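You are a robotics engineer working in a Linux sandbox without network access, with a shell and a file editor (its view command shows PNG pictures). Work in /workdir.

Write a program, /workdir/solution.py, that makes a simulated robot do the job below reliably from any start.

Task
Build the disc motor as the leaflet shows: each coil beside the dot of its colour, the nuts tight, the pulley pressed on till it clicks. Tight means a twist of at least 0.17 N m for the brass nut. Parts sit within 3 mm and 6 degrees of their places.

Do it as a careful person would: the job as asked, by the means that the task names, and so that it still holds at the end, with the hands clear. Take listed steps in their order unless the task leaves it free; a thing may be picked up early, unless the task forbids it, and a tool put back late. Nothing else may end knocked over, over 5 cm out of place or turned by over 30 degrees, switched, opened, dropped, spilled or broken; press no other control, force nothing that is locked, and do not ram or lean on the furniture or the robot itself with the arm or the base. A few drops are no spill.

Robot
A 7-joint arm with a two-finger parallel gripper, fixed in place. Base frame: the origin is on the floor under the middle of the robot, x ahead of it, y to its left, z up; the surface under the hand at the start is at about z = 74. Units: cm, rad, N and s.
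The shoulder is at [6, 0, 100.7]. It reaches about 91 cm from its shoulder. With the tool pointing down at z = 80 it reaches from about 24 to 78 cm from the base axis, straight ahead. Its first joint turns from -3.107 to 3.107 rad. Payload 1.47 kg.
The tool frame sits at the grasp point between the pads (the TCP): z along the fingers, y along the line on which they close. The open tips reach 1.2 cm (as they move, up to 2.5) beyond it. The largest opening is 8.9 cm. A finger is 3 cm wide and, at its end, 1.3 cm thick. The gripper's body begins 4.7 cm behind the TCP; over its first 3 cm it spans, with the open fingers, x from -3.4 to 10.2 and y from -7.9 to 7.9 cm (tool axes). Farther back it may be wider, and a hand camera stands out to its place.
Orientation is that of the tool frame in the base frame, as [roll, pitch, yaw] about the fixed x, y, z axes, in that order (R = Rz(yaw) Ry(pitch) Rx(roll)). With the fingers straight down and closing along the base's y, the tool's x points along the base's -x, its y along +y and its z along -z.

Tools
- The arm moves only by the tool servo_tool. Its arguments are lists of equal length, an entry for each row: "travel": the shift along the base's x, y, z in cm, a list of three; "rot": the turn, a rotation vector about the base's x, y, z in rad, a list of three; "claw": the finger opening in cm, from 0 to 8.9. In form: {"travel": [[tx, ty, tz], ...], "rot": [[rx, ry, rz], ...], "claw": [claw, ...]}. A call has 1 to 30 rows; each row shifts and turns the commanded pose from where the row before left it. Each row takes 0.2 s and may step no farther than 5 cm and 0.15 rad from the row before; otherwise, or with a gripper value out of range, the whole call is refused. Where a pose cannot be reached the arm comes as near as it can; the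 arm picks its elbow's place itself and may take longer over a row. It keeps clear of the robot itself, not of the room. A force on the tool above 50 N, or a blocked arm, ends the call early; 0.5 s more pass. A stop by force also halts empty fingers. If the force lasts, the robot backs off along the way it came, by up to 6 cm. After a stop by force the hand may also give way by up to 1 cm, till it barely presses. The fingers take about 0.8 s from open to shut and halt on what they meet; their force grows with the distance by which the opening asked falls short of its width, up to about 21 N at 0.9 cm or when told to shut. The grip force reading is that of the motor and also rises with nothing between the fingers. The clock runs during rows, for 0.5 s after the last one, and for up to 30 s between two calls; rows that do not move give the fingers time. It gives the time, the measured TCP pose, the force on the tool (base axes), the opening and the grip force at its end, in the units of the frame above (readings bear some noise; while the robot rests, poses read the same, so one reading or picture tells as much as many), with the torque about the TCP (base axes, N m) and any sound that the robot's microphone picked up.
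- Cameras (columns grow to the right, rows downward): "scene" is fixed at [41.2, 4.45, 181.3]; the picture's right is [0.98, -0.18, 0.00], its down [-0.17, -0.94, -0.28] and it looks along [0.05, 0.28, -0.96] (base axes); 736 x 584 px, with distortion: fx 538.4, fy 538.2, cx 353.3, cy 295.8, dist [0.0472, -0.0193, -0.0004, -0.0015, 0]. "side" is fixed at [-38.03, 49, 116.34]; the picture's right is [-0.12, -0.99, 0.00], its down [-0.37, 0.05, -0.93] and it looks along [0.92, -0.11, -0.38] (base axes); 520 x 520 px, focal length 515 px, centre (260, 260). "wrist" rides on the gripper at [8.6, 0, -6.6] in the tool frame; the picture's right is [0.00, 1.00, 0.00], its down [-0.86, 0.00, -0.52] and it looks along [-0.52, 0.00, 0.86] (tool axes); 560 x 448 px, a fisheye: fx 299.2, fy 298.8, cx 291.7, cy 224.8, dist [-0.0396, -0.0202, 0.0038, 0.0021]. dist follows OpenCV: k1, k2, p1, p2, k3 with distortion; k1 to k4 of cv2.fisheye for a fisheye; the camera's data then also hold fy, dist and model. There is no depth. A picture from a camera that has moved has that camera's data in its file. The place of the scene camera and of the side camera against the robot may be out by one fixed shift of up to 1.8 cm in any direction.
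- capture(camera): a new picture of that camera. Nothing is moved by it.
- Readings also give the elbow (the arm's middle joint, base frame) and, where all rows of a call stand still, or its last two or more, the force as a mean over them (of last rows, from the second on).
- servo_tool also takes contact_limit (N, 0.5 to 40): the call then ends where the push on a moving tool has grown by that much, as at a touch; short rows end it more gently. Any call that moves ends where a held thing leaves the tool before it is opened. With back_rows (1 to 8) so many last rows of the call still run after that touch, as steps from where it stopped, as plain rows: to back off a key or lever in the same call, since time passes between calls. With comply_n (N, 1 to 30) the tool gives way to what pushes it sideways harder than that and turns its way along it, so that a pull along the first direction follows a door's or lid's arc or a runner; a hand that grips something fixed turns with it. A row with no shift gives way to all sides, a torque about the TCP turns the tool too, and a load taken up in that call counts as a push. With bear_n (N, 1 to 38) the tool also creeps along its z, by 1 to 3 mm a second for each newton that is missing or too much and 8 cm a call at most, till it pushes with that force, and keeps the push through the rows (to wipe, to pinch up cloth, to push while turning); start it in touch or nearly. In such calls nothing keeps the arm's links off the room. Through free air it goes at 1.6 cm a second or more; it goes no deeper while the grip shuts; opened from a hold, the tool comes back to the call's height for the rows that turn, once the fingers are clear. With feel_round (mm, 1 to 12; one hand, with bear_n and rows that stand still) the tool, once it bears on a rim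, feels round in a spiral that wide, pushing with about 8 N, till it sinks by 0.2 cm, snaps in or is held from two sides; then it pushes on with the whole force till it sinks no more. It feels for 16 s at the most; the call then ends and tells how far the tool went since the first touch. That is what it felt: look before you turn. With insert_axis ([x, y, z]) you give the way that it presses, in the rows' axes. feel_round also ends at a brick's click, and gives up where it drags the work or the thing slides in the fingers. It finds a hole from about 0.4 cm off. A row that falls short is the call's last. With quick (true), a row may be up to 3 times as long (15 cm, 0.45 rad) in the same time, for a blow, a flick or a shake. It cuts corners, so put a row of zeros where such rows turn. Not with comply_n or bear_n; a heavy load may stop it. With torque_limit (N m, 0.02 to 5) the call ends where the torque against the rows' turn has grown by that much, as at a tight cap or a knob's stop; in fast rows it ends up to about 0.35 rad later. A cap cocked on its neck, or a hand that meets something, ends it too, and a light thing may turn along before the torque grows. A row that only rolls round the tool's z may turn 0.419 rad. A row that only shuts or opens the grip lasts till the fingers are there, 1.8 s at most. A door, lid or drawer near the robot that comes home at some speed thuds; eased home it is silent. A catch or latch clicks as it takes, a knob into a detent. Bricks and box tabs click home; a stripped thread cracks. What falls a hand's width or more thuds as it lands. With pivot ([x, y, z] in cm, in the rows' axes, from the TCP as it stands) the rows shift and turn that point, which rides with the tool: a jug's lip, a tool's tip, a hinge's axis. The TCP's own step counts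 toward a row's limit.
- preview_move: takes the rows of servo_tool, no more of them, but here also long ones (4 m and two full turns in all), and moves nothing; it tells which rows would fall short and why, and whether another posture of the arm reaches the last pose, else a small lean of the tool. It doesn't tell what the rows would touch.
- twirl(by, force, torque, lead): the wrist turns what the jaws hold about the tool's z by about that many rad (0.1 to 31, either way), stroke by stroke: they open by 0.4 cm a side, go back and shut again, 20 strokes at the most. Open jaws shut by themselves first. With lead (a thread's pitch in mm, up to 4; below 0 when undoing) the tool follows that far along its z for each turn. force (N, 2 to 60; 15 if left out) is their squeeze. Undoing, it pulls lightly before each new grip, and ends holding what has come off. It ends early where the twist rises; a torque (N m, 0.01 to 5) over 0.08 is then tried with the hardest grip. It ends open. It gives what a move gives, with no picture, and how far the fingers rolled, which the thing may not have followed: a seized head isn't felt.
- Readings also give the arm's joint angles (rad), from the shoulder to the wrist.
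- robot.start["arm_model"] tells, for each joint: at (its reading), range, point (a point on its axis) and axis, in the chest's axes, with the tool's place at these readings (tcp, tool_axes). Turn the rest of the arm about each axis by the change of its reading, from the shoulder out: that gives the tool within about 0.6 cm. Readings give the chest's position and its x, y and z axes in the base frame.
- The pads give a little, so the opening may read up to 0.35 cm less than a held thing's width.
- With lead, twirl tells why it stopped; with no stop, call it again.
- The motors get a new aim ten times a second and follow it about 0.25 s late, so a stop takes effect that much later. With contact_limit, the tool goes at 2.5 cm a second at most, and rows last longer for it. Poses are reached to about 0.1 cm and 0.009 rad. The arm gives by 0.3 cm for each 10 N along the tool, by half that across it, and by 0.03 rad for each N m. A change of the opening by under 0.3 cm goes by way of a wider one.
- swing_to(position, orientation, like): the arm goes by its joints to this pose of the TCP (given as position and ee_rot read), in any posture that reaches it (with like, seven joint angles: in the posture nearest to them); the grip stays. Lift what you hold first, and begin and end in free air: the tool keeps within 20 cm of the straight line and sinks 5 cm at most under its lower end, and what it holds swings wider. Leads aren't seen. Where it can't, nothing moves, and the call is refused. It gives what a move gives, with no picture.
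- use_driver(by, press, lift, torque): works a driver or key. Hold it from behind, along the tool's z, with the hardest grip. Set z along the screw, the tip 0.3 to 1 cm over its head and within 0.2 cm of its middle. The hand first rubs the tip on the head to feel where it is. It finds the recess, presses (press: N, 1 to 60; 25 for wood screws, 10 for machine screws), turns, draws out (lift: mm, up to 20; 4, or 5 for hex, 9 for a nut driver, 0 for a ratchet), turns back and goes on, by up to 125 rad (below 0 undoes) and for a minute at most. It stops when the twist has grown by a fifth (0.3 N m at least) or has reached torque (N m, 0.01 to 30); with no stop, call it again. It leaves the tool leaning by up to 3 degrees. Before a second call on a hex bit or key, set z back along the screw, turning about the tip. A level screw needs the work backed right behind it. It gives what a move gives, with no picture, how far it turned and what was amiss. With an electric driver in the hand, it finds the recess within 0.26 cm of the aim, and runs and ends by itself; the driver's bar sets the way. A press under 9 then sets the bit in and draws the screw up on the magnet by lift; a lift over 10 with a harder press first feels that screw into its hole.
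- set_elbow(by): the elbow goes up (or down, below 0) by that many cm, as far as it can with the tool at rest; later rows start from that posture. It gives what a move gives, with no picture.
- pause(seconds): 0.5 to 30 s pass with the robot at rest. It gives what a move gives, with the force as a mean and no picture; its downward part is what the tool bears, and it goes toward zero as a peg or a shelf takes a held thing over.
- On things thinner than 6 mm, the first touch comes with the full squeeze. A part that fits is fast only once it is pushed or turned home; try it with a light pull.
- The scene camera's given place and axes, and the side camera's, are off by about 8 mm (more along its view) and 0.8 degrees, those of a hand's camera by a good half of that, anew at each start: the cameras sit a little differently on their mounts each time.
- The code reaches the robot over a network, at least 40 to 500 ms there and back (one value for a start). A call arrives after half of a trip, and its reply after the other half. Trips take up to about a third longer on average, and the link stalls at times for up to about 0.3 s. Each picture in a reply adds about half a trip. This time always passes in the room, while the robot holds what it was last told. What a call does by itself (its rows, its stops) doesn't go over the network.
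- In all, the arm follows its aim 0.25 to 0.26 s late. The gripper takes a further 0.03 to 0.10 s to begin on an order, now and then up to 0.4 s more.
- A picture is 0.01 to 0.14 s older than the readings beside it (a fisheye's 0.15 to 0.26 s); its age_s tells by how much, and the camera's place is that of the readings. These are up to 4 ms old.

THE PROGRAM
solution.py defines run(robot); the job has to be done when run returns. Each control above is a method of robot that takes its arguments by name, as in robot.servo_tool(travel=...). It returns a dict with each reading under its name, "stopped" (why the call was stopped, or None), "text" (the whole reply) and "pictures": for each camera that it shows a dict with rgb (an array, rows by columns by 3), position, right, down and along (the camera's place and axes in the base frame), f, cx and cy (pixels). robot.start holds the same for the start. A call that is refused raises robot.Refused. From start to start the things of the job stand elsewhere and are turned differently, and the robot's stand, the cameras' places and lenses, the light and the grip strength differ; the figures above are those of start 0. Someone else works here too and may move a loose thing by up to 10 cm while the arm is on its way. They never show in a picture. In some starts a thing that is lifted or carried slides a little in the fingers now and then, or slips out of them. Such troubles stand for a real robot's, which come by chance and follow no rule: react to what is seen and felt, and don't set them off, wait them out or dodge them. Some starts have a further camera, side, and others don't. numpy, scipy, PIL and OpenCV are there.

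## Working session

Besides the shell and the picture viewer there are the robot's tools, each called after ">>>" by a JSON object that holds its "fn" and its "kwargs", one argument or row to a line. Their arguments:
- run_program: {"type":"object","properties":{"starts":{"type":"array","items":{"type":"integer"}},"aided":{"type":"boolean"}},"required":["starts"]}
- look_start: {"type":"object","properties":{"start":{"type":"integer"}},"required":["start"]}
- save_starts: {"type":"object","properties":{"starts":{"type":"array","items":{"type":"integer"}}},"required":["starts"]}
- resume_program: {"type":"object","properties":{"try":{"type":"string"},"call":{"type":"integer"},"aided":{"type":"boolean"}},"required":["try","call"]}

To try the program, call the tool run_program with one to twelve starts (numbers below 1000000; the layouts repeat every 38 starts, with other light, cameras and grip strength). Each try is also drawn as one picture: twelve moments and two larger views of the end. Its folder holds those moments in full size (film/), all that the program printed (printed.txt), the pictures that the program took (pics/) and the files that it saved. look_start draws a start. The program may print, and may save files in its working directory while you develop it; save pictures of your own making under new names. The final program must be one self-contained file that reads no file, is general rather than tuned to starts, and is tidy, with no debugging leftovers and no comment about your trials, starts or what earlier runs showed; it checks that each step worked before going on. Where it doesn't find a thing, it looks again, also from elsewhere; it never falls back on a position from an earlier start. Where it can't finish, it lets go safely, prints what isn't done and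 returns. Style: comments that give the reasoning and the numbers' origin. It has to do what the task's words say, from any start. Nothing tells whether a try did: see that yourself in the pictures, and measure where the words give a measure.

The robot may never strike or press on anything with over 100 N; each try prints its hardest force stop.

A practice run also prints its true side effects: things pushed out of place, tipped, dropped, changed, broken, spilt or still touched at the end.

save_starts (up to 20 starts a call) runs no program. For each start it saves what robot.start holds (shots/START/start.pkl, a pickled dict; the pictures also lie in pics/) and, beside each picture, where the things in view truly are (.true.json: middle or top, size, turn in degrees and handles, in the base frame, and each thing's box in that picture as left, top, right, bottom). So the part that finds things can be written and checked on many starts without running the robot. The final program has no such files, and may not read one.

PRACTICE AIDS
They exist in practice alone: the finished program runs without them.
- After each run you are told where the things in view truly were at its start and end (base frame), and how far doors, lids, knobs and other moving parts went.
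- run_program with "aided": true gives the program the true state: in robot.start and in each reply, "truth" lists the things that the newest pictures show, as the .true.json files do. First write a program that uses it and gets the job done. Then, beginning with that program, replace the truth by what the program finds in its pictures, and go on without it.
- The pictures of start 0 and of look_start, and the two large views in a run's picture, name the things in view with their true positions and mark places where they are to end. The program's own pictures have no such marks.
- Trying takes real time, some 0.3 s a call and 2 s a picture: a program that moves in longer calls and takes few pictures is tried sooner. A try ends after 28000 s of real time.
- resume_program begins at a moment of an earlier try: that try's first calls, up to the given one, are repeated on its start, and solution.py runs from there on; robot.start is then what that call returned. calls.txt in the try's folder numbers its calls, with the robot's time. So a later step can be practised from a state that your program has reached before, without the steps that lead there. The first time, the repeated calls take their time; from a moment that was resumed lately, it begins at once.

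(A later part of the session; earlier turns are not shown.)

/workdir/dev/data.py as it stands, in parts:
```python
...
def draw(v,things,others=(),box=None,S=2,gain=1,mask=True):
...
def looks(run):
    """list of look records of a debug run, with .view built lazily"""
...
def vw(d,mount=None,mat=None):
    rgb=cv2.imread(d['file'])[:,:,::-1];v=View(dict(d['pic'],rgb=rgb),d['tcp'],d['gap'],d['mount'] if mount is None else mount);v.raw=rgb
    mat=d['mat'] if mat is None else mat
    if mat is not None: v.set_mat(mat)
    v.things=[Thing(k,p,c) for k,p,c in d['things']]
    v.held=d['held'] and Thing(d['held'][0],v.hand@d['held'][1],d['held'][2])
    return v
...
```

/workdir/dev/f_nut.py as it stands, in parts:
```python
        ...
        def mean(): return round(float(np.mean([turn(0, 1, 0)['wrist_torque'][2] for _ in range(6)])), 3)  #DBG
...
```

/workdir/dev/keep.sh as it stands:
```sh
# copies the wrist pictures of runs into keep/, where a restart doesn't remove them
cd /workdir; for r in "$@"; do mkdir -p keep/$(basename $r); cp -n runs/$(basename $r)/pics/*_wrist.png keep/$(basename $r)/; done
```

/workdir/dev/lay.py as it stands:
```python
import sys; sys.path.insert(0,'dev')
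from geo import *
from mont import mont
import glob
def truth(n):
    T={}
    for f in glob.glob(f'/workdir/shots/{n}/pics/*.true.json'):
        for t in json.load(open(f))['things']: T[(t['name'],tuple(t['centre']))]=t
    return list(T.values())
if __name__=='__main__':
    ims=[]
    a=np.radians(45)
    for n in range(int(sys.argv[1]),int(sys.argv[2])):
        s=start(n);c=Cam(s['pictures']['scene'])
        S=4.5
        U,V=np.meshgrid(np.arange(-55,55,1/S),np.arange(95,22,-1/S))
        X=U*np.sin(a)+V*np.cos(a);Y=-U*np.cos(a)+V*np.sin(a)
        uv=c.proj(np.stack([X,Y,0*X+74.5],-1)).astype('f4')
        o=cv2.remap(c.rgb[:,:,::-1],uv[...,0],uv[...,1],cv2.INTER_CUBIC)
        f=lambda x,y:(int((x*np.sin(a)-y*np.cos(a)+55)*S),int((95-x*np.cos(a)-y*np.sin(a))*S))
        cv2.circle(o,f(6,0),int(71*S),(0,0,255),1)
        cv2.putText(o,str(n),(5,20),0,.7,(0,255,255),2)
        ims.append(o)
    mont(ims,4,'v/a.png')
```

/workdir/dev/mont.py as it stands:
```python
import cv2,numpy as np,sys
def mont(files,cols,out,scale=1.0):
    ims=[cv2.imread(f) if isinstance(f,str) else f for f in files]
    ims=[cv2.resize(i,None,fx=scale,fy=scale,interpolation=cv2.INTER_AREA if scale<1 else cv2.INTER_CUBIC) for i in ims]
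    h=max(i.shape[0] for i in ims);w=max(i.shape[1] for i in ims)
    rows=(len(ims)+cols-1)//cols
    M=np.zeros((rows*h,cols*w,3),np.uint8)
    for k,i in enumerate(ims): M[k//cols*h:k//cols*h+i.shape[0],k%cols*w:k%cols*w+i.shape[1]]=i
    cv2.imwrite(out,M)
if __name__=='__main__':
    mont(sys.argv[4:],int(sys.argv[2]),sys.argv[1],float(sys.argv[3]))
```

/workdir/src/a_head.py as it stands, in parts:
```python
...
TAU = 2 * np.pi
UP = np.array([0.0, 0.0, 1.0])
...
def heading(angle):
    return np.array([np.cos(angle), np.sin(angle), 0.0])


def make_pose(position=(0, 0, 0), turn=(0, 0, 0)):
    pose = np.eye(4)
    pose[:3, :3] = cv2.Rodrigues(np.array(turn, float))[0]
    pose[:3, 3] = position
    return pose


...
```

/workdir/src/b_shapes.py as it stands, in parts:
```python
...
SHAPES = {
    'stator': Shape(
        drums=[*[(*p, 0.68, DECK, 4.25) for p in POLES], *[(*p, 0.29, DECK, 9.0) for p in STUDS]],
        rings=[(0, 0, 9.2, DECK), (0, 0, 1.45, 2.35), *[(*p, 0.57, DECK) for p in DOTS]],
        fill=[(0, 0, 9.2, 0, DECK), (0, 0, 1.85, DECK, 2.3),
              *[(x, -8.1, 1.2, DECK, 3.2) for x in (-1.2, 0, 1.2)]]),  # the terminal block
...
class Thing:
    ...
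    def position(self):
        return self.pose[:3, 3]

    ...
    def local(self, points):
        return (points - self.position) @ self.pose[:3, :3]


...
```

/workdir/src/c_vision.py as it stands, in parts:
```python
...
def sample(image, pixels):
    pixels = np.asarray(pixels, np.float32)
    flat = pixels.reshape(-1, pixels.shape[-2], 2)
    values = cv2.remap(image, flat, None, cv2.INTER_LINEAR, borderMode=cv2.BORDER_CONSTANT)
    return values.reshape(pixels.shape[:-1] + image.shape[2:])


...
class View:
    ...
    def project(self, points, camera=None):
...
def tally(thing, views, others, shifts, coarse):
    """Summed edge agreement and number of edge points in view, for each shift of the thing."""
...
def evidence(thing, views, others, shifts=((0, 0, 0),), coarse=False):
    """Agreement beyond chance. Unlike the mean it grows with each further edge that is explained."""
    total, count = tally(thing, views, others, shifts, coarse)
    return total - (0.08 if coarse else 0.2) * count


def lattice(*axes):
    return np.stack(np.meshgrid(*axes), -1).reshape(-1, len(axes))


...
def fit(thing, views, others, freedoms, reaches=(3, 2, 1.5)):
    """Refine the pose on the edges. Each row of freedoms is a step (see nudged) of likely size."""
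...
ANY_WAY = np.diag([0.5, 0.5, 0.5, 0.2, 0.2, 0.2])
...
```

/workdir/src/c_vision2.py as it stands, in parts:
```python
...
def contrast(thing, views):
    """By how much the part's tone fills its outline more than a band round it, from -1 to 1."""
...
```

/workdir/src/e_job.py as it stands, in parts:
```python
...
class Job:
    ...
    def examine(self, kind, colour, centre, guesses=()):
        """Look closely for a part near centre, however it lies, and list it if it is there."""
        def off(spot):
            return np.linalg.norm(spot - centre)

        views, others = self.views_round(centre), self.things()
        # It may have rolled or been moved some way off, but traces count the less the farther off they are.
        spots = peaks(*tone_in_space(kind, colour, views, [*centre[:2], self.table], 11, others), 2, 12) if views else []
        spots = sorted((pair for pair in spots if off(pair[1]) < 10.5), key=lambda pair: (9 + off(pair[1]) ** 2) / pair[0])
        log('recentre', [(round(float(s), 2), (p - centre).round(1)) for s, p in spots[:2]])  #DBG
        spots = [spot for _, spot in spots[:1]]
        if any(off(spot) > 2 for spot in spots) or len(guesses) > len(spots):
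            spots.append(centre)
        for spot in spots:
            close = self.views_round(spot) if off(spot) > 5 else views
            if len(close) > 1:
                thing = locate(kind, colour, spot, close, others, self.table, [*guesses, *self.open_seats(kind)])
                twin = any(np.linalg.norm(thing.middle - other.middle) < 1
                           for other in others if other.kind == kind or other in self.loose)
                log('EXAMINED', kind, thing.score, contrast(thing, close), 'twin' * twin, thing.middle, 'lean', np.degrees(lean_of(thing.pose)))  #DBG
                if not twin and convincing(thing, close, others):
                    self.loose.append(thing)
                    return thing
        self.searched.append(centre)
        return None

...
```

>>> {"fn": "run_program", "kwargs": {
  "starts": [17,27,1,2,4,5,9,11,12,18]
}}

```text
start 17: the program ran to its end; ended at 664 s after 331 calls; force stops 0; side effects: none; picture: runs/022_start17/film.png
truly, at the start (base frame, cm): stator plate middle [49.0, 21.6, 78.5], turned 138.0 degrees; red pole coil middle [25.4, 23.4, 75.2], turned -58.0 degrees; yellow pole coil middle [15.4, 30.6, 75.2], turned -154.0 degrees; blue pole coil middle [26.5, 45.3, 75.2], turned 48.0 degrees; red pole coil middle [32.7, 34.7, 75.2], turned 11.0 degrees; yellow pole coil middle [23.7, 30.9, 75.2], turned 179.0 degrees; blue pole coil middle [19.3, 35.7, 75.2], turned 101.0 degrees; ball bearing middle [11.2, 50.1, 74.6], turned -141.0 degrees; ball bearing middle [34.7, 12.9, 74.6], turned 75.0 degrees; motor shaft middle [43.3, 41.6, 78.2], turned -45.0 degrees; rotor disc middle [53.4, -1.4, 75.0], turned -50.0 degrees; spacer sleeve middle [43.9, 50.9, 76.6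], turned 65.0 degrees; spacer sleeve middle [52.5, 40.4, 76.6], turned -51.0 degrees; spacer sleeve middle [29.9, 48.3, 76.6], turned -8.0 degrees; bearing plate middle [75.6, 4.9, 74.6], turned 27.0 degrees; brass nut middle [63.3, -7.9, 75.0], turned 138.0 degrees
truly, at the end (base frame, cm): stator plate middle [49.0, 21.6, 78.5], turned 138.0 degrees; red pole coil middle [52.3, 18.7, 77.0], turned -120.0 degrees; yellow pole coil middle [53.2, 22.9, 77.0], turned -124.0 degrees; blue pole coil middle [48.2, 17.2, 77.0], turned -29.0 degrees; red pole coil middle [45.8, 24.5, 77.0], turned -114.0 degrees; yellow pole coil middle [44.9, 20.1, 77.0], turned 146.0 degrees; blue pole coil middle [49.9, 25.9, 77.0], turned 19.0 degrees; ball bearing middle [11.2, 50.1, 74.6], turned -141.0 degrees; ball bearing middle [49.1, 21.6, 76.4], turned 77.0 degrees; motor shaft middle [49.0, 21.6, 80.0], turned 13.0 degrees; rotor disc middle [53.4, -1.4, 75.0], turned -50.0 degrees; spacer sleeve middle [43.9, 50.9, 76.6], turned 65.0 degrees; spacer sleeve middle [52.5, 40.4, 76.6], turned -51.0 degrees; spacer sleeve middle [29.9, 48.3, 76.6], turned -8.0 degrees; bearing plate middle [75.6, 4.9, 74.6], turned 27.0 degrees; brass nut middle [63.3, -7.9, 75.0], turned 138.0 degrees
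shaft: TEST DROP
shaft: TEST DROP
Not done: rotor, sleeve, sleeve, sleeve, bearing plate, upper bearing, nut, nut, nut, pulley

start 27: the program ran to its end; ended at 1157 s after 614 calls; force stops 0; side effects: none; picture: runs/022_start27/film.png
truly, at the start (base frame, cm): stator plate middle [51.4, 26.9, 78.5], turned -59.0 degrees; red pole coil middle [29.9, 27.0, 75.2], turned 146.0 degrees; yellow pole coil middle [26.5, 33.8, 75.2], turned -81.0 degrees; blue pole coil middle [20.2, 39.0, 75.2], turned -22.0 degrees; red pole coil middle [40.6, 37.3, 75.2], turned -53.0 degrees; yellow pole coil middle [32.7, 38.8, 75.2], turned -16.0 degrees; blue pole coil middle [27.8, 44.0, 75.2], turned 165.0 degrees; ball bearing middle [63.9, 35.3, 74.6], turned -120.0 degrees; ball bearing middle [44.3, 46.2, 74.6], turned 44.0 degrees; motor shaft middle [50.4, 48.6, 78.2], turned -45.0 degrees; rotor disc middle [61.1, 4.9, 75.0], turned -47.0 degrees; spacer sleeve middle [56.5, 42.6, 76.6], turned -180.0 degrees; spacer sleeve middle [49.0, 57.7, 76.6], turned 45.0 degrees; spacer sleeve middle [21.0, 46.6, 76.6], turned -19.0 degrees; bearing plate middle [74.5, 14.0, 74.6], turned -37.0 degrees; brass nut middle [68.6, -3.0, 75.0], turned 58.0 degrees
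truly, at the end (base frame, cm): stator plate middle [51.4, 26.9, 78.5], turned -59.0 degrees; red pole coil middle [49.1, 30.7, 77.0], turned 68.0 degrees; yellow pole coil middle [47.1, 26.8, 77.0], turned 137.0 degrees; blue pole coil middle [49.4, 23.0, 77.0], turned -116.0 degrees; red pole coil middle [53.8, 23.1, 77.0], turned -40.0 degrees; yellow pole coil middle [55.9, 27.0, 77.0], turned -44.0 degrees; blue pole coil middle [53.6, 30.7, 77.0], turned 99.0 degrees; ball bearing middle [51.5, 26.8, 76.4], turned -137.0 degrees; ball bearing middle [44.3, 46.2, 74.6], turned 44.0 degrees; motor shaft middle [49.6, 27.3, 78.3], turned -42.0 degrees; rotor disc middle [61.1, 4.9, 75.0], turned -47.0 degrees; spacer sleeve middle [56.5, 42.6, 76.6], turned -180.0 degrees; spacer sleeve middle [49.0, 57.7, 76.6], turned 45.0 degrees; spacer sleeve middle [21.0, 46.6, 76.6], turned -19.0 degrees; bearing plate middle [74.5, 14.0, 74.6], turned -37.0 degrees; brass nut middle [68.6, -3.0, 75.0], turned 58.0 degrees
lower bearing: the bearing slipped out of the fingers
shaft: TEST DROP
shaft: no shaft was found
shaft: no shaft was found
shaft: no shaft was found
Not done: shaft, rotor, sleeve, sleeve, sleeve, bearing plate, upper bearing, nut, nut, nut, pulley

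start 1: the program ran to its end; ended at 950 s after 519 calls; force stops 0; side effects: none; picture: runs/022_start1/film.png
truly, at the start (base frame, cm): stator plate middle [35.4, 23.6, 78.5], turned 122.0 degrees; red pole coil middle [21.9, 33.9, 75.2], turned -73.0 degrees; yellow pole coil middle [14.2, 43.5, 75.2], turned -40.0 degrees; blue pole coil middle [18.9, 48.2, 75.2], turned -18.0 degrees; red pole coil middle [29.2, 40.4, 75.2], turned 87.0 degrees; yellow pole coil middle [26.1, 52.6, 75.2], turned 99.0 degrees; blue pole coil middle [11.1, 57.3, 75.2], turned -173.0 degrees; ball bearing middle [33.1, 54.5, 74.6], turned 67.0 degrees; ball bearing middle [44.4, 43.5, 74.6], turned 34.0 degrees; motor shaft middle [39.8, 52.2, 78.2], turned -45.0 degrees; rotor disc middle [49.1, 9.8, 75.0], turned -46.0 degrees; spacer sleeve middle [21.1, 60.2, 76.6], turned -123.0 degrees; spacer sleeve middle [19.6, 54.8, 76.6], turned 123.0 degrees; spacer sleeve middle [34.6, 49.1, 76.6], turned 5.0 degrees; bearing plate middle [71.1, 12.1, 74.6], turned -131.0 degrees; brass nut middle [57.7, 2.6, 75.0], turned -120.0 degrees
truly, at the end (base frame, cm): stator plate middle [35.4, 23.6, 78.5], turned 122.0 degrees; red pole coil middle [33.2, 27.3, 77.0], turned -49.0 degrees; yellow pole coil middle [31.0, 23.5, 77.0], turned -83.0 degrees; blue pole coil middle [33.4, 19.6, 77.0], turned -117.0 degrees; red pole coil middle [37.8, 19.8, 77.0], turned -1.0 degrees; yellow pole coil middle [39.9, 23.7, 77.0], turned -21.0 degrees; blue pole coil middle [37.6, 27.4, 77.0], turned -104.0 degrees; ball bearing middle [33.1, 54.5, 74.6], turned 67.0 degrees; ball bearing middle [35.4, 23.6, 76.4], turned 24.0 degrees; motor shaft middle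 [31.7, 21.0, 78.3], turned -48.0 degrees; rotor disc middle [49.1, 9.8, 75.0], turned -46.0 degrees; spacer sleeve middle [21.1, 60.2, 76.6], turned -123.0 degrees; spacer sleeve middle [19.6, 54.8, 76.6], turned 123.0 degrees; spacer sleeve middle [34.6, 49.1, 76.6], turned 5.0 degrees; bearing plate middle [71.1, 12.1, 74.6], turned -131.0 degrees; brass nut middle [57.7, 2.6, 75.0], turned -120.0 degrees
shaft: TEST DROP
shaft: no shaft was found
shaft: no shaft was found
shaft: no shaft was found
Not done: shaft, rotor, sleeve, sleeve, sleeve, bearing plate, upper bearing, nut, nut, nut, pulley

start 2: the program ran to its end; ended at 1003 s after 527 calls; force stops 0; side effects: none; picture: runs/022_start2/film.png
truly, at the start (base frame, cm): stator plate middle [49.8, 22.3, 78.5], turned -43.0 degrees; red pole coil middle [24.5, 27.0, 75.2], turned -123.0 degrees; yellow pole coil middle [30.1, 23.9, 75.2], turned -101.0 degrees; blue pole coil middle [29.4, 44.4, 75.2], turned -84.0 degrees; red pole coil middle [39.7, 37.1, 75.2], turned -12.0 degrees; yellow pole coil middle [29.2, 35.3, 75.2], turned 18.0 degrees; blue pole coil middle [18.1, 38.0, 75.2], turned 163.0 degrees; ball bearing middle [59.5, 41.0, 74.6], turned -60.0 degrees; ball bearing middle [34.2, 17.4, 74.6], turned -95.0 degrees; motor shaft middle [46.8, 45.1, 78.2], turned -45.0 degrees; rotor disc middle [57.7, 3.0, 75.0], turned -49.0 degrees; spacer sleeve middle [24.3, 59.3, 76.6], turned -39.0 degrees; spacer sleeve middle [45.9, 40.4, 76.6], turned -130.0 degrees; spacer sleeve middle [27.8, 62.3, 76.6], turned -168.0 degrees; bearing plate middle [76.7, 11.8, 74.6], turned -56.0 degrees; brass nut middle [66.0, -7.0, 75.0], turned 45.0 degrees
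truly, at the end (base frame, cm): stator plate middle [49.8, 22.3, 78.5], turned -43.0 degrees; red pole coil middle [46.6, 25.3, 77.0], turned 171.0 degrees; yellow pole coil middle [54.1, 23.5, 77.0], turned -153.0 degrees; blue pole coil middle [50.8, 26.6, 77.0], turned -159.0 degrees; red pole coil middle [53.0, 19.3, 77.0], turned -106.0 degrees; yellow pole coil middle [45.6, 21.1, 77.0], turned 66.0 degrees; blue pole coil middle [48.8, 17.9, 77.0], turned 79.0 degrees; ball bearing middle [59.5, 41.0, 74.6], turned -60.0 degrees; ball bearing middle [49.8, 22.3, 76.4], turned -98.0 degrees; motor shaft middle [48.1, 21.7, 78.1], turned -23.0 degrees; rotor disc middle [57.7, 3.0, 75.0], turned -49.0 degrees; spacer sleeve middle [24.3, 59.3, 76.6], turned -39.0 degrees; spacer sleeve middle [45.9, 40.4, 76.6], turned -130.0 degrees; spacer sleeve middle [27.8, 62.3, 76.6], turned -168.0 degrees; bearing plate middle [76.7, 11.8, 74.6], turned -56.0 degrees; brass nut middle [66.0, -7.0, 75.0], turned 45.0 degrees
shaft: TEST DROP
shaft: no shaft was found
shaft: no shaft was found
shaft: no shaft was found
Not done: shaft, rotor, sleeve, sleeve, sleeve, bearing plate, upper bearing, nut, nut, nut, pulley

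start 4: the program ran to its end; ended at 1071 s after 547 calls; force stops 0; side effects: none; picture: runs/022_start4/film.png
truly, at the start (base frame, cm): stator plate middle [49.0, 37.3, 78.5], turned -48.0 degrees; red pole coil middle [30.0, 37.1, 75.2], turned 11.0 degrees; yellow pole coil middle [38.3, 50.1, 75.2], turned -56.0 degrees; blue pole coil middle [15.0, 52.2, 75.2], turned -103.0 degrees; red pole coil middle [34.2, 42.4, 75.2], turned 104.0 degrees; yellow pole coil middle [22.6, 50.1, 75.2], turned -16.0 degrees; blue pole coil middle [28.9, 56.3, 75.2], turned 75.0 degrees; ball bearing middle [38.5, 62.3, 74.6], turned -118.0 degrees; ball bearing middle [42.7, 22.5, 74.6], turned 151.0 degrees; motor shaft middle [46.8, 59.2, 78.2], turned -45.0 degrees; rotor disc middle [57.2, 19.9, 75.0], turned -37.0 degrees; spacer sleeve middle [46.2, 74.7, 76.6], turned -131.0 degrees; spacer sleeve middle [48.4, 55.7, 76.6], turned 78.0 degrees; spacer sleeve middle [52.8, 53.7, 76.6], turned -42.0 degrees; bearing plate middle [74.0, 28.4, 74.6], turned -54.0 degrees; brass nut middle [60.5, 8.5, 75.0], turned -132.0 degrees
truly, at the end (base frame, cm): stator plate middle [49.0, 37.3, 78.5], turned -48.0 degrees; red pole coil middle [46.1, 40.6, 77.0], turned -61.0 degrees; yellow pole coil middle [53.3, 38.2, 77.0], turned -66.0 degrees; blue pole coil middle [47.6, 33.1, 77.0], turned 163.0 degrees; red pole coil middle [52.0, 34.0, 77.0], turned 6.0 degrees; yellow pole coil middle [44.7, 36.4, 77.0], turned 15.0 degrees; blue pole coil middle [50.4, 41.5, 77.0], turned -10.0 degrees; ball bearing middle [38.5, 62.3, 74.6], turned -118.0 degrees; ball bearing middle [48.5, 37.3, 77.2], turned -175.0 degrees; motor shaft middle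 [50.0, 33.4, 76.8], turned 26.0 degrees; rotor disc middle [57.2, 19.9, 75.0], turned -37.0 degrees; spacer sleeve middle [46.2, 74.7, 76.6], turned -131.0 degrees; spacer sleeve middle [48.4, 55.7, 76.6], turned 78.0 degrees; spacer sleeve middle [52.8, 53.7, 76.6], turned -42.0 degrees; bearing plate middle [74.0, 28.4, 74.6], turned -54.0 degrees; brass nut middle [60.5, 8.5, 75.0], turned -132.0 degrees
shaft: TEST DROP
shaft: no shaft was found
shaft: no shaft was found
shaft: no shaft was found
Not done: shaft, rotor, sleeve, sleeve, sleeve, bearing plate, upper bearing, nut, nut, nut, pulley

start 5: the program ran to its end; ended at 1022 s after 555 calls; force stops 0; side effects: none; picture: runs/022_start5/film.png
truly, at the start (base frame, cm): stator plate middle [52.6, 22.9, 78.5], turned 46.0 degrees; red pole coil middle [41.5, 12.3, 75.2], turned 29.0 degrees; yellow pole coil middle [27.0, 30.1, 75.2], turned -23.0 degrees; blue pole coil middle [17.5, 35.2, 75.2], turned -76.0 degrees; red pole coil middle [36.5, 32.2, 75.2], turned 44.0 degrees; yellow pole coil middle [31.6, 35.4, 75.2], turned -138.0 degrees; blue pole coil middle [30.3, 46.7, 75.2], turned 74.0 degrees; ball bearing middle [50.0, 48.4, 74.6], turned 22.0 degrees; ball bearing middle [60.2, 39.3, 74.6], turned 28.0 degrees; motor shaft middle [50.4, 41.6, 78.2], turned -45.0 degrees; rotor disc middle [59.8, 2.2, 75.0], turned -97.0 degrees; spacer sleeve middle [66.2, 30.1, 76.6], turned 55.0 degrees; spacer sleeve middle [32.8, 53.3, 76.6], turned -25.0 degrees; spacer sleeve middle [38.1, 38.1, 76.6], turned -135.0 degrees; bearing plate middle [82.8, 8.6, 74.6], turned -64.0 degrees; brass nut middle [70.6, -7.0, 75.0], turned -57.0 degrees
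truly, at the end (base frame, cm): stator plate middle [52.6, 22.9, 78.5], turned 46.0 degrees; red pole coil middle [55.7, 26.1, 77.0], turned 4.0 degrees; yellow pole coil middle [53.7, 18.7, 77.0], turned -47.0 degrees; blue pole coil middle [56.9, 21.9, 77.0], turned -73.0 degrees; red pole coil middle [49.5, 19.8, 77.0], turned 74.0 degrees; yellow pole coil middle [51.4, 27.2, 77.0], turned 174.0 degrees; blue pole coil middle [48.3, 24.0, 77.0], turned 85.0 degrees; ball bearing middle [52.6, 23.0, 76.4], turned 0.0 degrees; ball bearing middle [61.2, 16.5, 75.4], turned -13.0 degrees; motor shaft middle [52.6, 22.9, 80.0], turned -60.0 degrees; rotor disc middle [52.6, 22.9, 79.6], turned -83.0 degrees; spacer sleeve middle [66.2, 30.1, 76.6], turned 55.0 degrees; spacer sleeve middle [32.8, 53.3, 76.6], turned -25.0 degrees; spacer sleeve middle [38.1, 38.1, 76.6], turned -135.0 degrees; bearing plate middle [82.8, 8.6, 74.6], turned -64.0 degrees; brass nut middle [70.6, -7.0, 75.0], turned -57.0 degrees
lower bearing: TEST DROP
lower bearing: TEST DROP
rotor: TEST DROP
Not done: sleeve, sleeve, sleeve, bearing plate, upper bearing, nut, nut, nut, pulley

start 9: the program ran to its end; ended at 1726 s after 793 calls; force stops 0; side effects: none; picture: runs/022_start9/film.png
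truly, at the start (base frame, cm): stator plate middle [52.8, 24.5, 78.5], turned -36.0 degrees; red pole coil middle [30.2, 29.8, 75.2], turned -91.0 degrees; yellow pole coil middle [34.0, 34.9, 75.2], turned 106.0 degrees; blue pole coil middle [21.6, 41.9, 75.2], turned -69.0 degrees; red pole coil middle [42.1, 39.4, 75.2], turned -20.0 degrees; yellow pole coil middle [41.8, 47.7, 75.2], turned -36.0 degrees; blue pole coil middle [29.2, 40.0, 75.2], turned 120.0 degrees; ball bearing middle [67.8, 31.4, 74.6], turned -74.0 degrees; ball bearing middle [25.8, 47.8, 74.6], turned -75.0 degrees; motor shaft middle [50.4, 48.6, 78.2], turned -45.0 degrees; rotor disc middle [63.2, 4.4, 75.0], turned -169.0 degrees; spacer sleeve middle [51.7, 54.3, 76.6], turned -69.0 degrees; spacer sleeve middle [49.0, 44.0, 76.6], turned 125.0 degrees; spacer sleeve middle [33.8, 44.6, 76.6], turned 4.0 degrees; bearing plate middle [76.4, 18.4, 74.6], turned -45.0 degrees; brass nut middle [74.8, 0.2, 75.0], turned -145.0 degrees
truly, at the end (base frame, cm): stator plate middle [52.8, 24.5, 78.5], turned -36.0 degrees; red pole coil middle [49.3, 27.1, 77.0], turned -143.0 degrees; yellow pole coil middle [56.9, 26.2, 77.0], turned 108.0 degrees; blue pole coil middle [52.4, 20.2, 77.0], turned -138.0 degrees; red pole coil middle [56.4, 21.9, 77.0], turned 41.0 degrees; yellow pole coil middle [48.9, 22.7, 77.0], turned -155.0 degrees; blue pole coil middle [53.4, 28.8, 77.0], turned -156.0 degrees; ball bearing middle [52.9, 24.5, 76.4], turned -74.0 degrees; ball bearing middle [25.8, 47.8, 74.6], turned -75.0 degrees; motor shaft middle [52.9, 24.6, 80.0], turned -65.0 degrees; rotor disc middle [53.0, 24.6, 79.6], turned -147.0 degrees; spacer sleeve middle [56.1, 17.2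, 78.4], turned -91.0 degrees; spacer sleeve middle [57.6, 31.0, 78.4], turned 127.0 degrees; spacer sleeve middle [44.9, 25.5, 78.4], turned 69.0 degrees; bearing plate middle [54.1, 26.1, 81.6], turned -37.0 degrees; brass nut middle [74.8, 0.2, 75.0], turned -145.0 degrees
coil: the fingers missed the coil
coil: the coil slipped out of the fingers
sleeve: TEST DROP
sleeve: the sleeve did not go home
sleeve: TEST DROP
bearing plate: TEST DROP
Not done: upper bearing, nut, nut, nut, pulley

start 11: the program ran to its end; ended at 1896 s after 988 calls; force stops 0; side effects: none; picture: runs/022_start11/film.png
truly, at the start (base frame, cm): stator plate middle [46.0, 28.7, 78.5], turned -48.0 degrees; red pole coil middle [28.7, 35.5, 75.2], turned 63.0 degrees; yellow pole coil middle [21.6, 43.8, 75.2], turned -177.0 degrees; blue pole coil middle [22.3, 63.1, 75.2], turned -76.0 degrees; red pole coil middle [43.2, 48.9, 75.2], turned 8.0 degrees; yellow pole coil middle [31.4, 42.3, 75.2], turned -153.0 degrees; blue pole coil middle [29.9, 50.5, 75.2], turned -84.0 degrees; ball bearing middle [58.8, 42.1, 74.6], turned -158.0 degrees; ball bearing middle [37.1, 55.5, 74.6], turned -20.0 degrees; motor shaft middle [46.8, 52.2, 78.2], turned -45.0 degrees; rotor disc middle [57.7, 14.3, 75.0], turned -123.0 degrees; spacer sleeve middle [51.1, 65.8, 76.6], turned -13.0 degrees; spacer sleeve middle [17.1, 40.8, 76.6], turned -144.0 degrees; spacer sleeve middle [61.3, 36.2, 76.6], turned -130.0 degrees; bearing plate middle [75.9, 22.0, 74.6], turned -39.0 degrees; brass nut middle [63.9, -2.2, 75.0], turned 109.0 degrees
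truly, at the end (base frame, cm): stator plate middle [46.0, 28.7, 78.5], turned -48.0 degrees; red pole coil middle [48.9, 25.5, 77.0], turned 105.0 degrees; yellow pole coil middle [41.6, 27.8, 77.0], turned -155.0 degrees; blue pole coil middle [44.7, 24.5, 77.0], turned -171.0 degrees; red pole coil middle [43.0, 32.0, 77.0], turned -46.0 degrees; yellow pole coil middle [50.3, 29.6, 77.0], turned -169.0 degrees; blue pole coil middle [47.3, 32.9, 77.0], turned -161.0 degrees; ball bearing middle [45.9, 28.8, 76.4], turned -162.0 degrees; ball bearing middle [45.5, 32.4, 82.0], turned -45.0 degrees; motor shaft middle [46.0, 28.7, 80.0], turned -62.0 degrees; rotor disc middle [45.9, 28.8, 79.6], turned -100.0 degrees; spacer sleeve middle [47.6, 20.8, 78.4], turned -131.0 degrees; spacer sleeve middle [38.4, 31.2, 78.4], turned 124.0 degrees; spacer sleeve middle [51.9, 34.1, 78.4], turned -130.0 degrees; bearing plate middle [47.5, 30.0, 81.7], turned -49.0 degrees; brass nut middle [63.9, -2.2, 75.0], turned 109.0 degrees
bearing plate: the plate is not where it was
bearing plate: TEST DROP
bearing plate: the plate slipped out of the fingers
upper bearing: TEST DROP
upper bearing: no bearing was found
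upper bearing: no bearing was found
upper bearing: no bearing was found
Not done: upper bearing, nut, nut, nut, pulley

start 12: the program did not end by itself; ended at 488 s after 259 calls; force stops 0; side effects: none; picture: runs/022_start12/film.png
truly, at the start (base frame, cm): stator plate middle [47.4, 30.8, 78.5], turned -48.0 degrees; red pole coil middle [29.2, 32.1, 75.2], turned -27.0 degrees; yellow pole coil middle [22.9, 34.7, 75.2], turned 107.0 degrees; blue pole coil middle [10.2, 56.0, 75.2], turned 18.0 degrees; red pole coil middle [34.7, 38.0, 75.2], turned 69.0 degrees; yellow pole coil middle [27.9, 43.0, 75.2], turned 85.0 degrees; blue pole coil middle [27.6, 62.5, 75.2], turned 138.0 degrees; ball bearing middle [34.8, 49.0, 74.6], turned 114.0 degrees; ball bearing middle [32.4, 27.5, 74.6], turned 43.0 degrees; motor shaft middle [43.3, 48.6, 78.2], turned -45.0 degrees; rotor disc middle [53.5, 11.2, 75.0], turned -44.0 degrees; spacer sleeve middle [12.7, 42.7, 76.6], turned 142.0 degrees; spacer sleeve middle [17.3, 51.7, 76.6], turned -2.0 degrees; spacer sleeve middle [48.9, 67.6, 76.6], turned 140.0 degrees; bearing plate middle [80.3, 17.2, 74.6], turned 134.0 degrees; brass nut middle [66.3, 3.0, 75.0], turned -126.0 degrees
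truly, at the end (base frame, cm): stator plate middle [47.4, 30.8, 78.5], turned -48.0 degrees; red pole coil middle [44.5, 34.0, 77.0], turned -108.0 degrees; yellow pole coil middle [43.1, 29.8, 77.0], turned 143.0 degrees; blue pole coil middle [46.0, 26.6, 77.0], turned -86.0 degrees; red pole coil middle [50.3, 27.4, 77.0], turned 65.0 degrees; yellow pole coil middle [51.7, 31.6, 77.0], turned 65.0 degrees; blue pole coil middle [48.8, 34.9, 77.0], turned 175.0 degrees; ball bearing middle [34.8, 49.0, 74.6], turned 114.0 degrees; ball bearing middle [47.4, 30.8, 76.4], turned 33.0 degrees; motor shaft middle [47.4, 30.9, 80.0], turned -61.0 degrees; rotor disc middle [47.4, 30.8, 79.6], turned -16.0 degrees; spacer sleeve middle [12.7, 42.7, 76.6], turned 142.0 degrees; spacer sleeve middle [17.3, 51.7, 76.6], turned -2.0 degrees; spacer sleeve middle [48.9, 67.6, 76.6], turned 140.0 degrees; bearing plate middle [80.3, 17.2, 74.6], turned 134.0 degrees; brass nut middle [66.3, 3.0, 75.0], turned -126.0 degrees
rotor: TEST DROP

start 18: the program ran to its end; ended at 862 s after 438 calls; force stops 0; side effects: none; picture: runs/022_start18/film.png
truly, at the start (base frame, cm): stator plate middle [59.3, 38.7, 78.5], turned 38.0 degrees; red pole coil middle [41.7, 28.5, 75.2], turned -1.0 degrees; yellow pole coil middle [33.1, 46.6, 75.2], turned -152.0 degrees; blue pole coil middle [24.9, 43.3, 75.2], turned 105.0 degrees; red pole coil middle [45.8, 49.2, 75.2], turned -37.0 degrees; yellow pole coil middle [43.8, 54.8, 75.2], turned 136.0 degrees; blue pole coil middle [17.1, 53.8, 75.2], turned -108.0 degrees; ball bearing middle [31.0, 54.0, 74.6], turned -138.0 degrees; ball bearing middle [50.6, 26.2, 74.6], turned -77.0 degrees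; motor shaft middle [50.4, 55.7, 78.2], turned -45.0 degrees; rotor disc middle [62.7, 14.9, 75.0], turned -52.0 degrees; spacer sleeve middle [18.8, 48.6, 76.6], turned -121.0 degrees; spacer sleeve middle [39.8, 58.8, 76.6], turned 25.0 degrees; spacer sleeve middle [56.6, 55.2, 76.6], turned -28.0 degrees; bearing plate middle [81.1, 26.9, 74.6], turned 144.0 degrees; brass nut middle [70.2, 5.3, 75.0], turned 82.0 degrees
truly, at the end (base frame, cm): stator plate middle [54.3, 38.7, 78.5], turned 47.0 degrees; red pole coil middle [51.3, 35.5, 77.0], turned 87.0 degrees; yellow pole coil middle [55.5, 34.5, 77.0], turned 165.0 degrees; blue pole coil middle [50.1, 39.7, 77.0], turned 107.0 degrees; red pole coil middle [57.4, 42.0, 77.0], turned -125.0 degrees; yellow pole coil middle [53.1, 42.9, 77.0], turned 80.0 degrees; blue pole coil middle [58.6, 37.8, 77.0], turned -112.0 degrees; ball bearing middle [31.0, 54.0, 74.6], turned -138.0 degrees; ball bearing middle [54.4, 38.8, 76.4], turned -49.0 degrees; motor shaft middle [54.4, 38.8, 80.0], turned -73.0 degrees; rotor disc middle [62.7, 14.9, 75.0], turned -52.0 degrees; spacer sleeve middle [18.8, 48.6, 76.6], turned -121.0 degrees; spacer sleeve middle [39.8, 58.8, 76.6], turned 25.0 degrees; spacer sleeve middle [56.6, 55.2, 76.6], turned -28.0 degrees; bearing plate middle [81.1, 26.9, 74.6], turned 144.0 degrees; brass nut middle [70.2, 5.3, 75.0], turned 82.0 degrees
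lower bearing: TEST DROP
coil: TEST DROP
shaft: TEST DROP
Not done: rotor, sleeve, sleeve, sleeve, bearing plate, upper bearing, nut, nut, nut, pulley
```

```bash
cd /workdir; bash dev/keep.sh runs/022_*; tail -3 runs/022_start12/log.txt | cut -c1-200; tail -5 runs/022_start12/printed.txt; dmesg 2>/dev/null | tail -3; free -m | head -2; for s in 27 1 2 4 11; do echo "== $s"; sed -n '/TROUBLE TEST/,$p' runs/022_start$s/log.txt | grep '^HUNT\|^EXAMINED\|^recentre' | sed -E 's/array\(|\)//g; s/([0-9]\.[0-9]{2})[0-9]+/\1/g; s/  */ /g; s/EXAMINED/EX/' | cut -c1-120 | tail -n +1 | head -5; done
```

```text
   sleeve  [12.71 42.71 74.02] 0.65 
   sleeve  [17.29 51.66 74.02] 0.64 
   sleeve  [48.94 67.67 74.02] 0.45 
rotor: TEST DROP
               total        used        free      shared  buff/cache   available
Mem:            3987         354        2293          13        1574        3632
== 27
HUNT shaft None []
HUNT shaft None [(0.27, 0.1, [42.5, 13.9, 80. ], (0.26, 0.07, [38.5, 13.9, 76.4], (0.13, 0.05, [38.5, 21.9, 85.6], (0.02
recentre [(0.75, [-4.2, -7. , -5.6]]
EX shaft 0.05 0.04 [34.81 3.12 74.82] lean 100.5
EX shaft 0.11 0.16 [38.59 15.02 76.92] lean 70.74
== 1
HUNT shaft None [(0.09, 0.08, [32., 21., 80.], (0.01, 0.00, [26.1, 2.5, 74.9]]
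recentre []
recentre []
HUNT shaft None [(0.66, 0.29, [32. , 10.6, 74.4], (0.47, 0.23, [26.4, 15.4, 74.4], (0.42, 0.16, [22.4, 16.6, 81.2], (0.0
recentre [(0.31, [ 2.6, -0.6, 0. ], (0.72, [-2.2, -7.4, 0. ]]
== 2
HUNT shaft None []
HUNT shaft None [(0.3, 0.09, [36.8, 9.3, 77.2], (0.06, 0.05, [47.6, 20.5, 78. ]]
recentre [(0.73, [-3.4, -7.8, -2.8], (0.62, [-8.6, 4.2, -2.8]]
EX shaft 0.12 0.14 [34.29 4.85 77.98] lean 167.37
EX shaft 0.1 0.42 [40.26 5.87 74.49] lean 97.52
== 4
HUNT shaft None [(0.02, 0.01, [50.4, 31.5, 77.6]]
recentre [(0.09, [ 0.2, -0.2, -0.4]]
EX shaft 0.08 0.16 [50.09 29.76 75.78] lean 89.56
HUNT shaft None [(0.29, 0.08, [36. , 24.3, 76. ], (0.08, 0.03, [36. , 32.7, 84. ], (0.11, 0.02, [50.4, 32.3, 77.6]]
recentre [(0.63, [-3.8, -4.2, -1.6], (0.66, [ 0.6, -8.6, -1.6]]
== 11
HUNT plate None [(0.25, 0.21, [50.6, 26.5, 81.6], (0.1, 0.06, [55.9, 27.9, 74.6]]
recentre [(0.28, [ 0.6, 0.2, -1.2]]
EX plate 0.44 0.57 [51.02 26.94 79.65] lean 21.02
recentre [(0.14, [ 0.2, 1. , -0.2]]
EX plate 0.42 0.39 [67.85 16.48 74.62] lean 0.0
```

View /workdir/v/a.png

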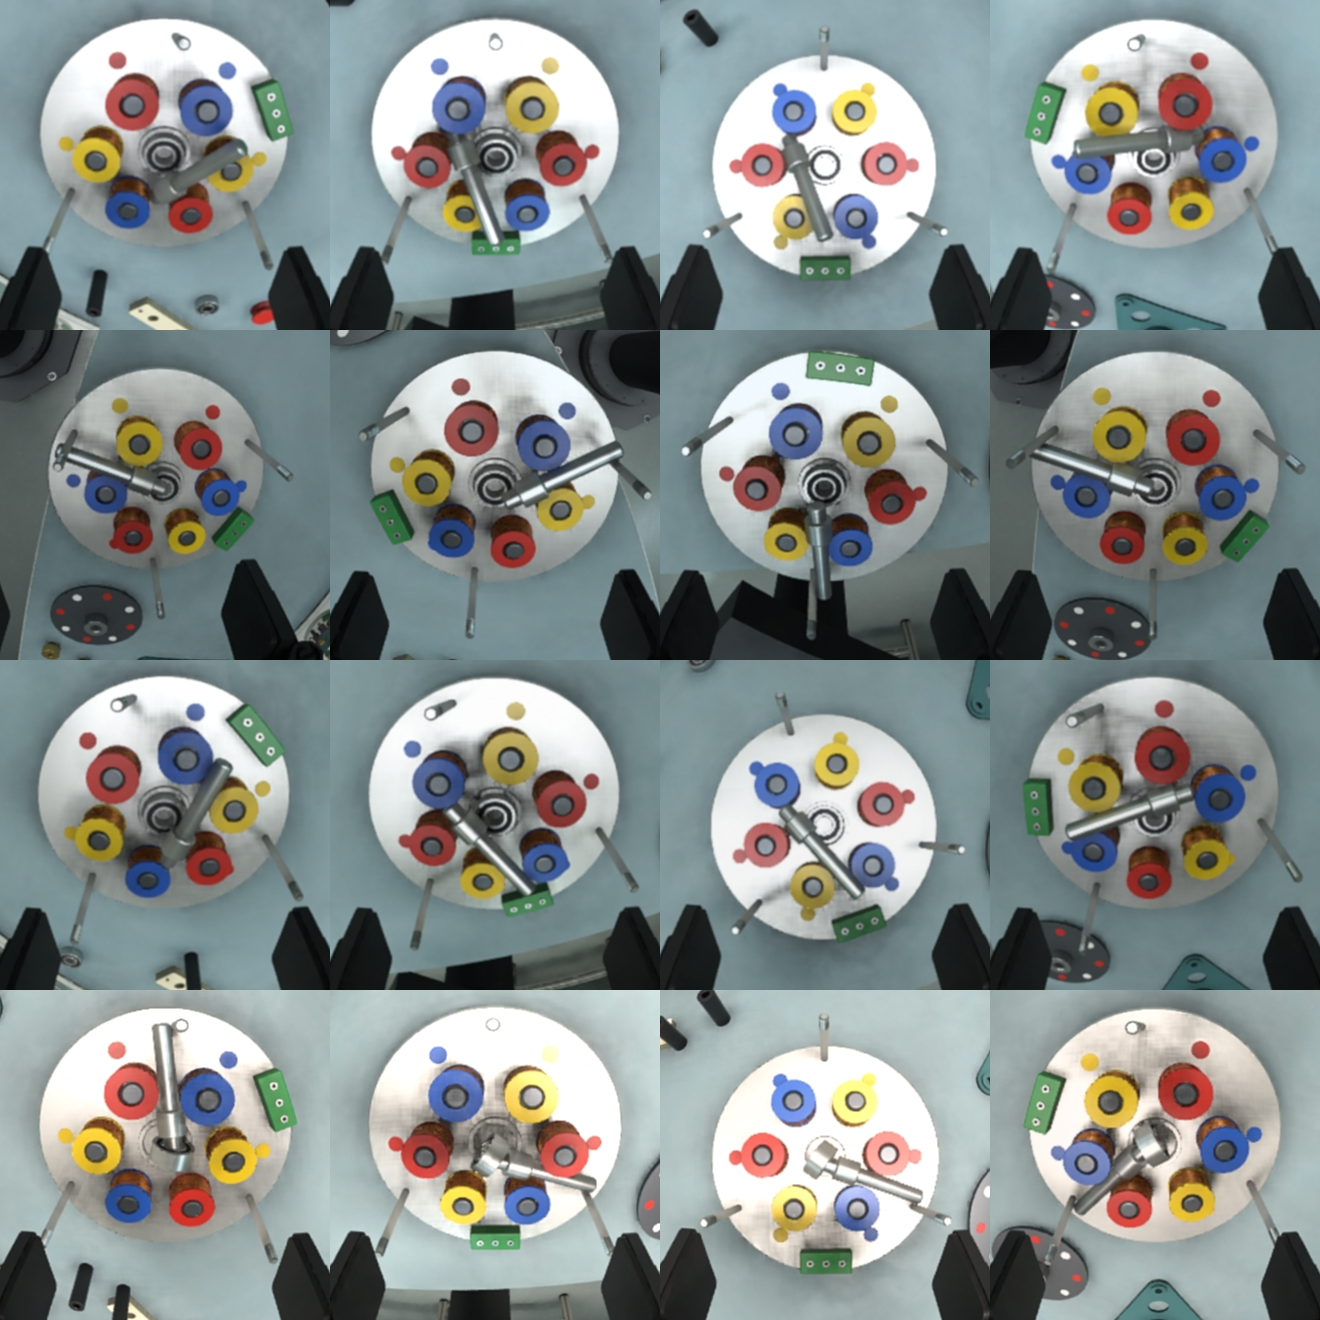

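```bash
cd /workdir; cat > dev/shaftcases.py <<'E'
from data import *
CASES=[('022_start27',[137,138,139,140],[49.6,27.3,78.3]),('022_start1',[115,116,117,118],[31.7,21.0,78.3]),('022_start2',[114,115,116,117],[48.1,21.7,78.1]),('022_start4',[120,121,122,123],[50.0,33.4,76.8])]
def load(i):
    run,ns,m=CASES[i];D=looks(run);V=[vw(D[n]) for n in ns];return V,V[0].things,np.array(m)
E
cat > dev/t27.py <<'E'
from shaftcases import *
ims=[];P=[]
for i in range(4):
    V,th,m=load(i);oth=[t for t in th if np.linalg.norm(t.middle-m)<20];sh=lattice(*[np.linspace(-.3,.3,5)]*3);res=[]
    for lean in np.radians(np.arange(50,100,5)):
        for way in np.radians(np.arange(0,360,6)):
            p=make_pose(m)@make_pose(turn=lean*heading(way))@make_pose(-SHAPES['shaft'].middle)
            e=evidence(Thing('shaft',p),V,oth,sh,coarse=True);res.append((e.max(),make_pose(sh[e.argmax()])@p))
    res.sort(key=lambda r:-r[0]);best=[]
    for e,p in res[:6]:
        t=Thing('shaft',p);s=fit(t,V,oth,ANY_WAY);best.append((evidence(t,V,oth)[0],s,e,t))
    ev,s,e,t=max(best,key=lambda b:b[0]);P.append(t.pose)
    print(i,'coarse',e.round(1),'ev',ev.round(),'score',s.round(2),'contrast',contrast(t,V).round(2),t.middle,t.pose[:3,2],tally(t,V,oth,[[0,0,0]],False)[1])
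    ims+=[draw(v,[t],oth,box=130,S=2.5,mask=False) for v in V]
pickle.dump(P,open('/workdir/dev/shaftposes.pkl','wb'))
mont(ims,4,'/workdir/v/a.png')
E
python3 dev/t27.py
```

```text
0 coarse 57.5 ev 68.0 score 0.32 contrast 0.33 [49.579 27.309 78.27 ] [-0.566 -0.737  0.369] [559.]
1 coarse 34.2 ev 74.0 score 0.32 contrast 0.09 [31.777 21.041 78.393] [-0.747 -0.665 -0.033] [574.]
2 coarse 46.1 ev 70.0 score 0.31 contrast 0.36 [48.11  21.73  78.085] [-0.354 -0.927  0.124] [588.]
3 coarse 37.6 ev 70.0 score 0.33 contrast 0.18 [49.929 33.424 76.825] [ 0.37  -0.921 -0.121] [518.]
```

View /workdir/v/a.png

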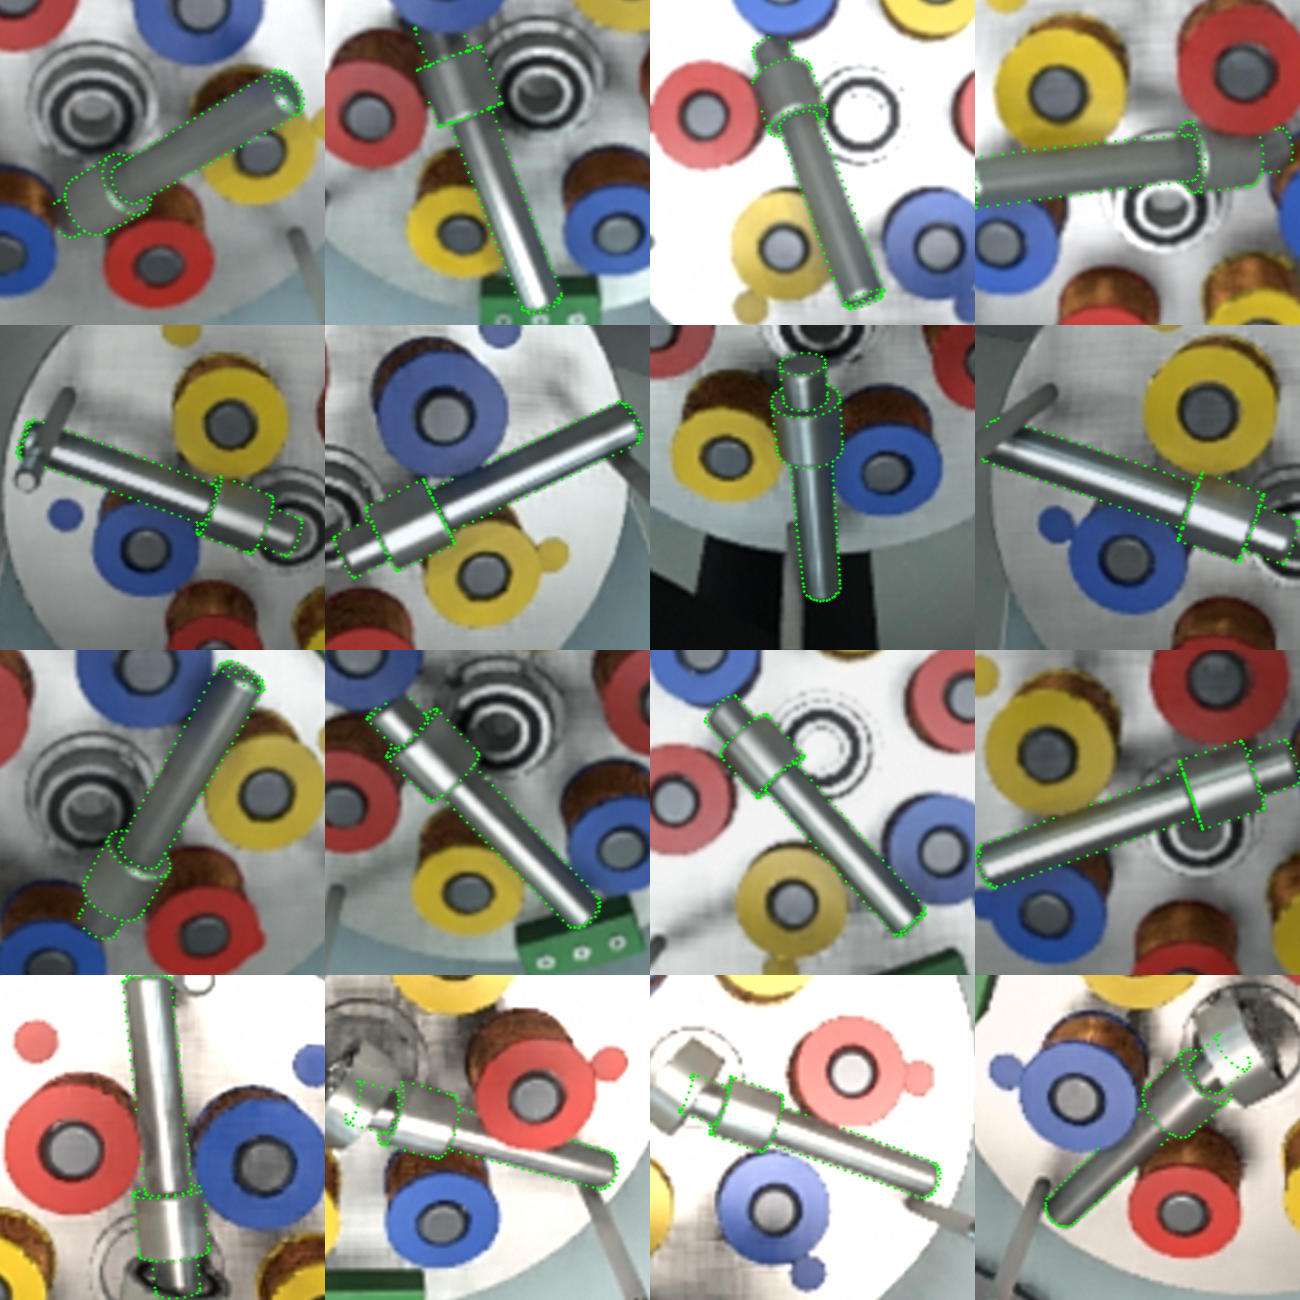

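```bash
cd /workdir; cat > dev/t28.py <<'E'
from shaftcases import *
P=pickle.load(open('/workdir/dev/shaftposes.pkl','rb'))
def rods(views,centre,span,table,count,dstep=7.5,lat=0.25):
    found=[]
    along=np.linspace(-2.4,2.4,9)
    axis=np.arange(-span,span,lat)
    for slope in np.radians(np.arange(0,40,dstep)):
        for way in np.radians(np.arange(0,360 if slope else 180,dstep)):
            d=np.cos(slope)*heading(way)+np.sin(slope)*UP;side=heading(way+TAU/4)
            grid=lattice(axis,np.arange(-span,span,1.5),np.arange(0.6+1.5*np.sin(slope),7,0.35))
            mids=grid@[side,heading(way),UP]+[*centre[:2],table]
            mids=mids[np.hypot(*(mids-centre).T[:2])<span].astype(np.float32)
            merit=0
            for v in views:
                off=np.cross(d,v.eye-mids);off*=0.58/np.linalg.norm(off,axis=1,keepdims=True)
                a,b=(v.project(mids+s*2.4*d) for s in(-1,1));w=v.project(mids+off)-v.project(mids)
                t=(b-a)/(np.linalg.norm(b-a,axis=1,keepdims=True)+1e-6)
                c2,s2=t[:,1]**2-t[:,0]**2,-2*t[:,0]*t[:,1]
                line=(a[:,None]+(b-a)[:,None]*np.linspace(0,1,9)[:,None]).astype(np.float32)
                r=[]
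                for s in(-1,1):
                    px=line+s*w[:,None].astype(np.float32);h=np.concatenate([sample(v.hz,px[k:k+30000]) for k in range(0,len(px),30000)]).mean(1);r.append(h[:,0]*c2+h[:,1]*s2)
                merit=merit+np.minimum(*r)+0.5*np.maximum(*r)
            found.append((merit.max(),mids[merit.argmax()],d))
    return sorted(found,key=lambda f:-f[0])[:count]
for i in map(int,sys.argv[1:]):
    V,th,m=load(i)
    for v in V: v.hz=v.haze*v.free[...,None]
    t0=time.time();F=rods(V,th[0].position+4*UP,10,th[0].position[2],8);T=Thing('shaft',P[i])
    print(i,round(time.time()-t0),[(round(float(s),2),round(float(np.hypot(*T.local(p)[:2])),1),round(float(T.local(p)[2]),1),int(np.degrees(np.arccos(min(1,abs(d@P[i][:3,2])))))) for s,p,d in F])
E
python3 dev/t28.py 0 1 > /tmp/o1 & python3 dev/t28.py 2 3; wait; cat /tmp/o1
```

```text
2 43 [(1.97, 0.4, 5.0, 9), (1.97, 0.6, 5.0, 16), (1.97, 0.4, 5.3, 26), (1.93, 0.3, 5.3, 32), (1.92, 0.8, 5.0, 23), (1.92, 0.6, 5.2, 20), (1.91, 0.6, 4.8, 1), (1.91, 0.6, 5.0, 5)]
3 42 [(1.8, 0.3, 5.6, 8), (1.75, 0.5, 5.7, 0), (1.75, 0.7, 5.2, 21), (1.74, 0.6, 4.0, 6), (1.74, 0.9, 4.1, 10), (1.74, 0.5, 5.7, 15), (1.73, 0.9, 5.2, 14), (1.71, 0.3, 5.6, 23)]
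0 42 [(1.95, 0.1, 5.3, 0), (1.83, 0.2, 5.3, 8), (1.74, 0.1, 5.4, 6), (1.68, 0.2, 5.5, 17), (1.67, 0.7, 5.4, 37), (1.64, 0.0, 5.6, 10), (1.64, 0.1, 5.3, 15), (1.63, 0.5, 5.4, 44)]
1 43 [(1.86, 0.6, 4.6, 17), (1.84, 0.5, 4.6, 10), (1.82, 0.8, 4.6, 24), (1.81, 0.5, 4.7, 9), (1.78, 0.3, 3.7, 3), (1.77, 0.1, 4.7, 17), (1.76, 0.3, 3.7, 20), (1.73, 0.2, 4.6, 33)]
```

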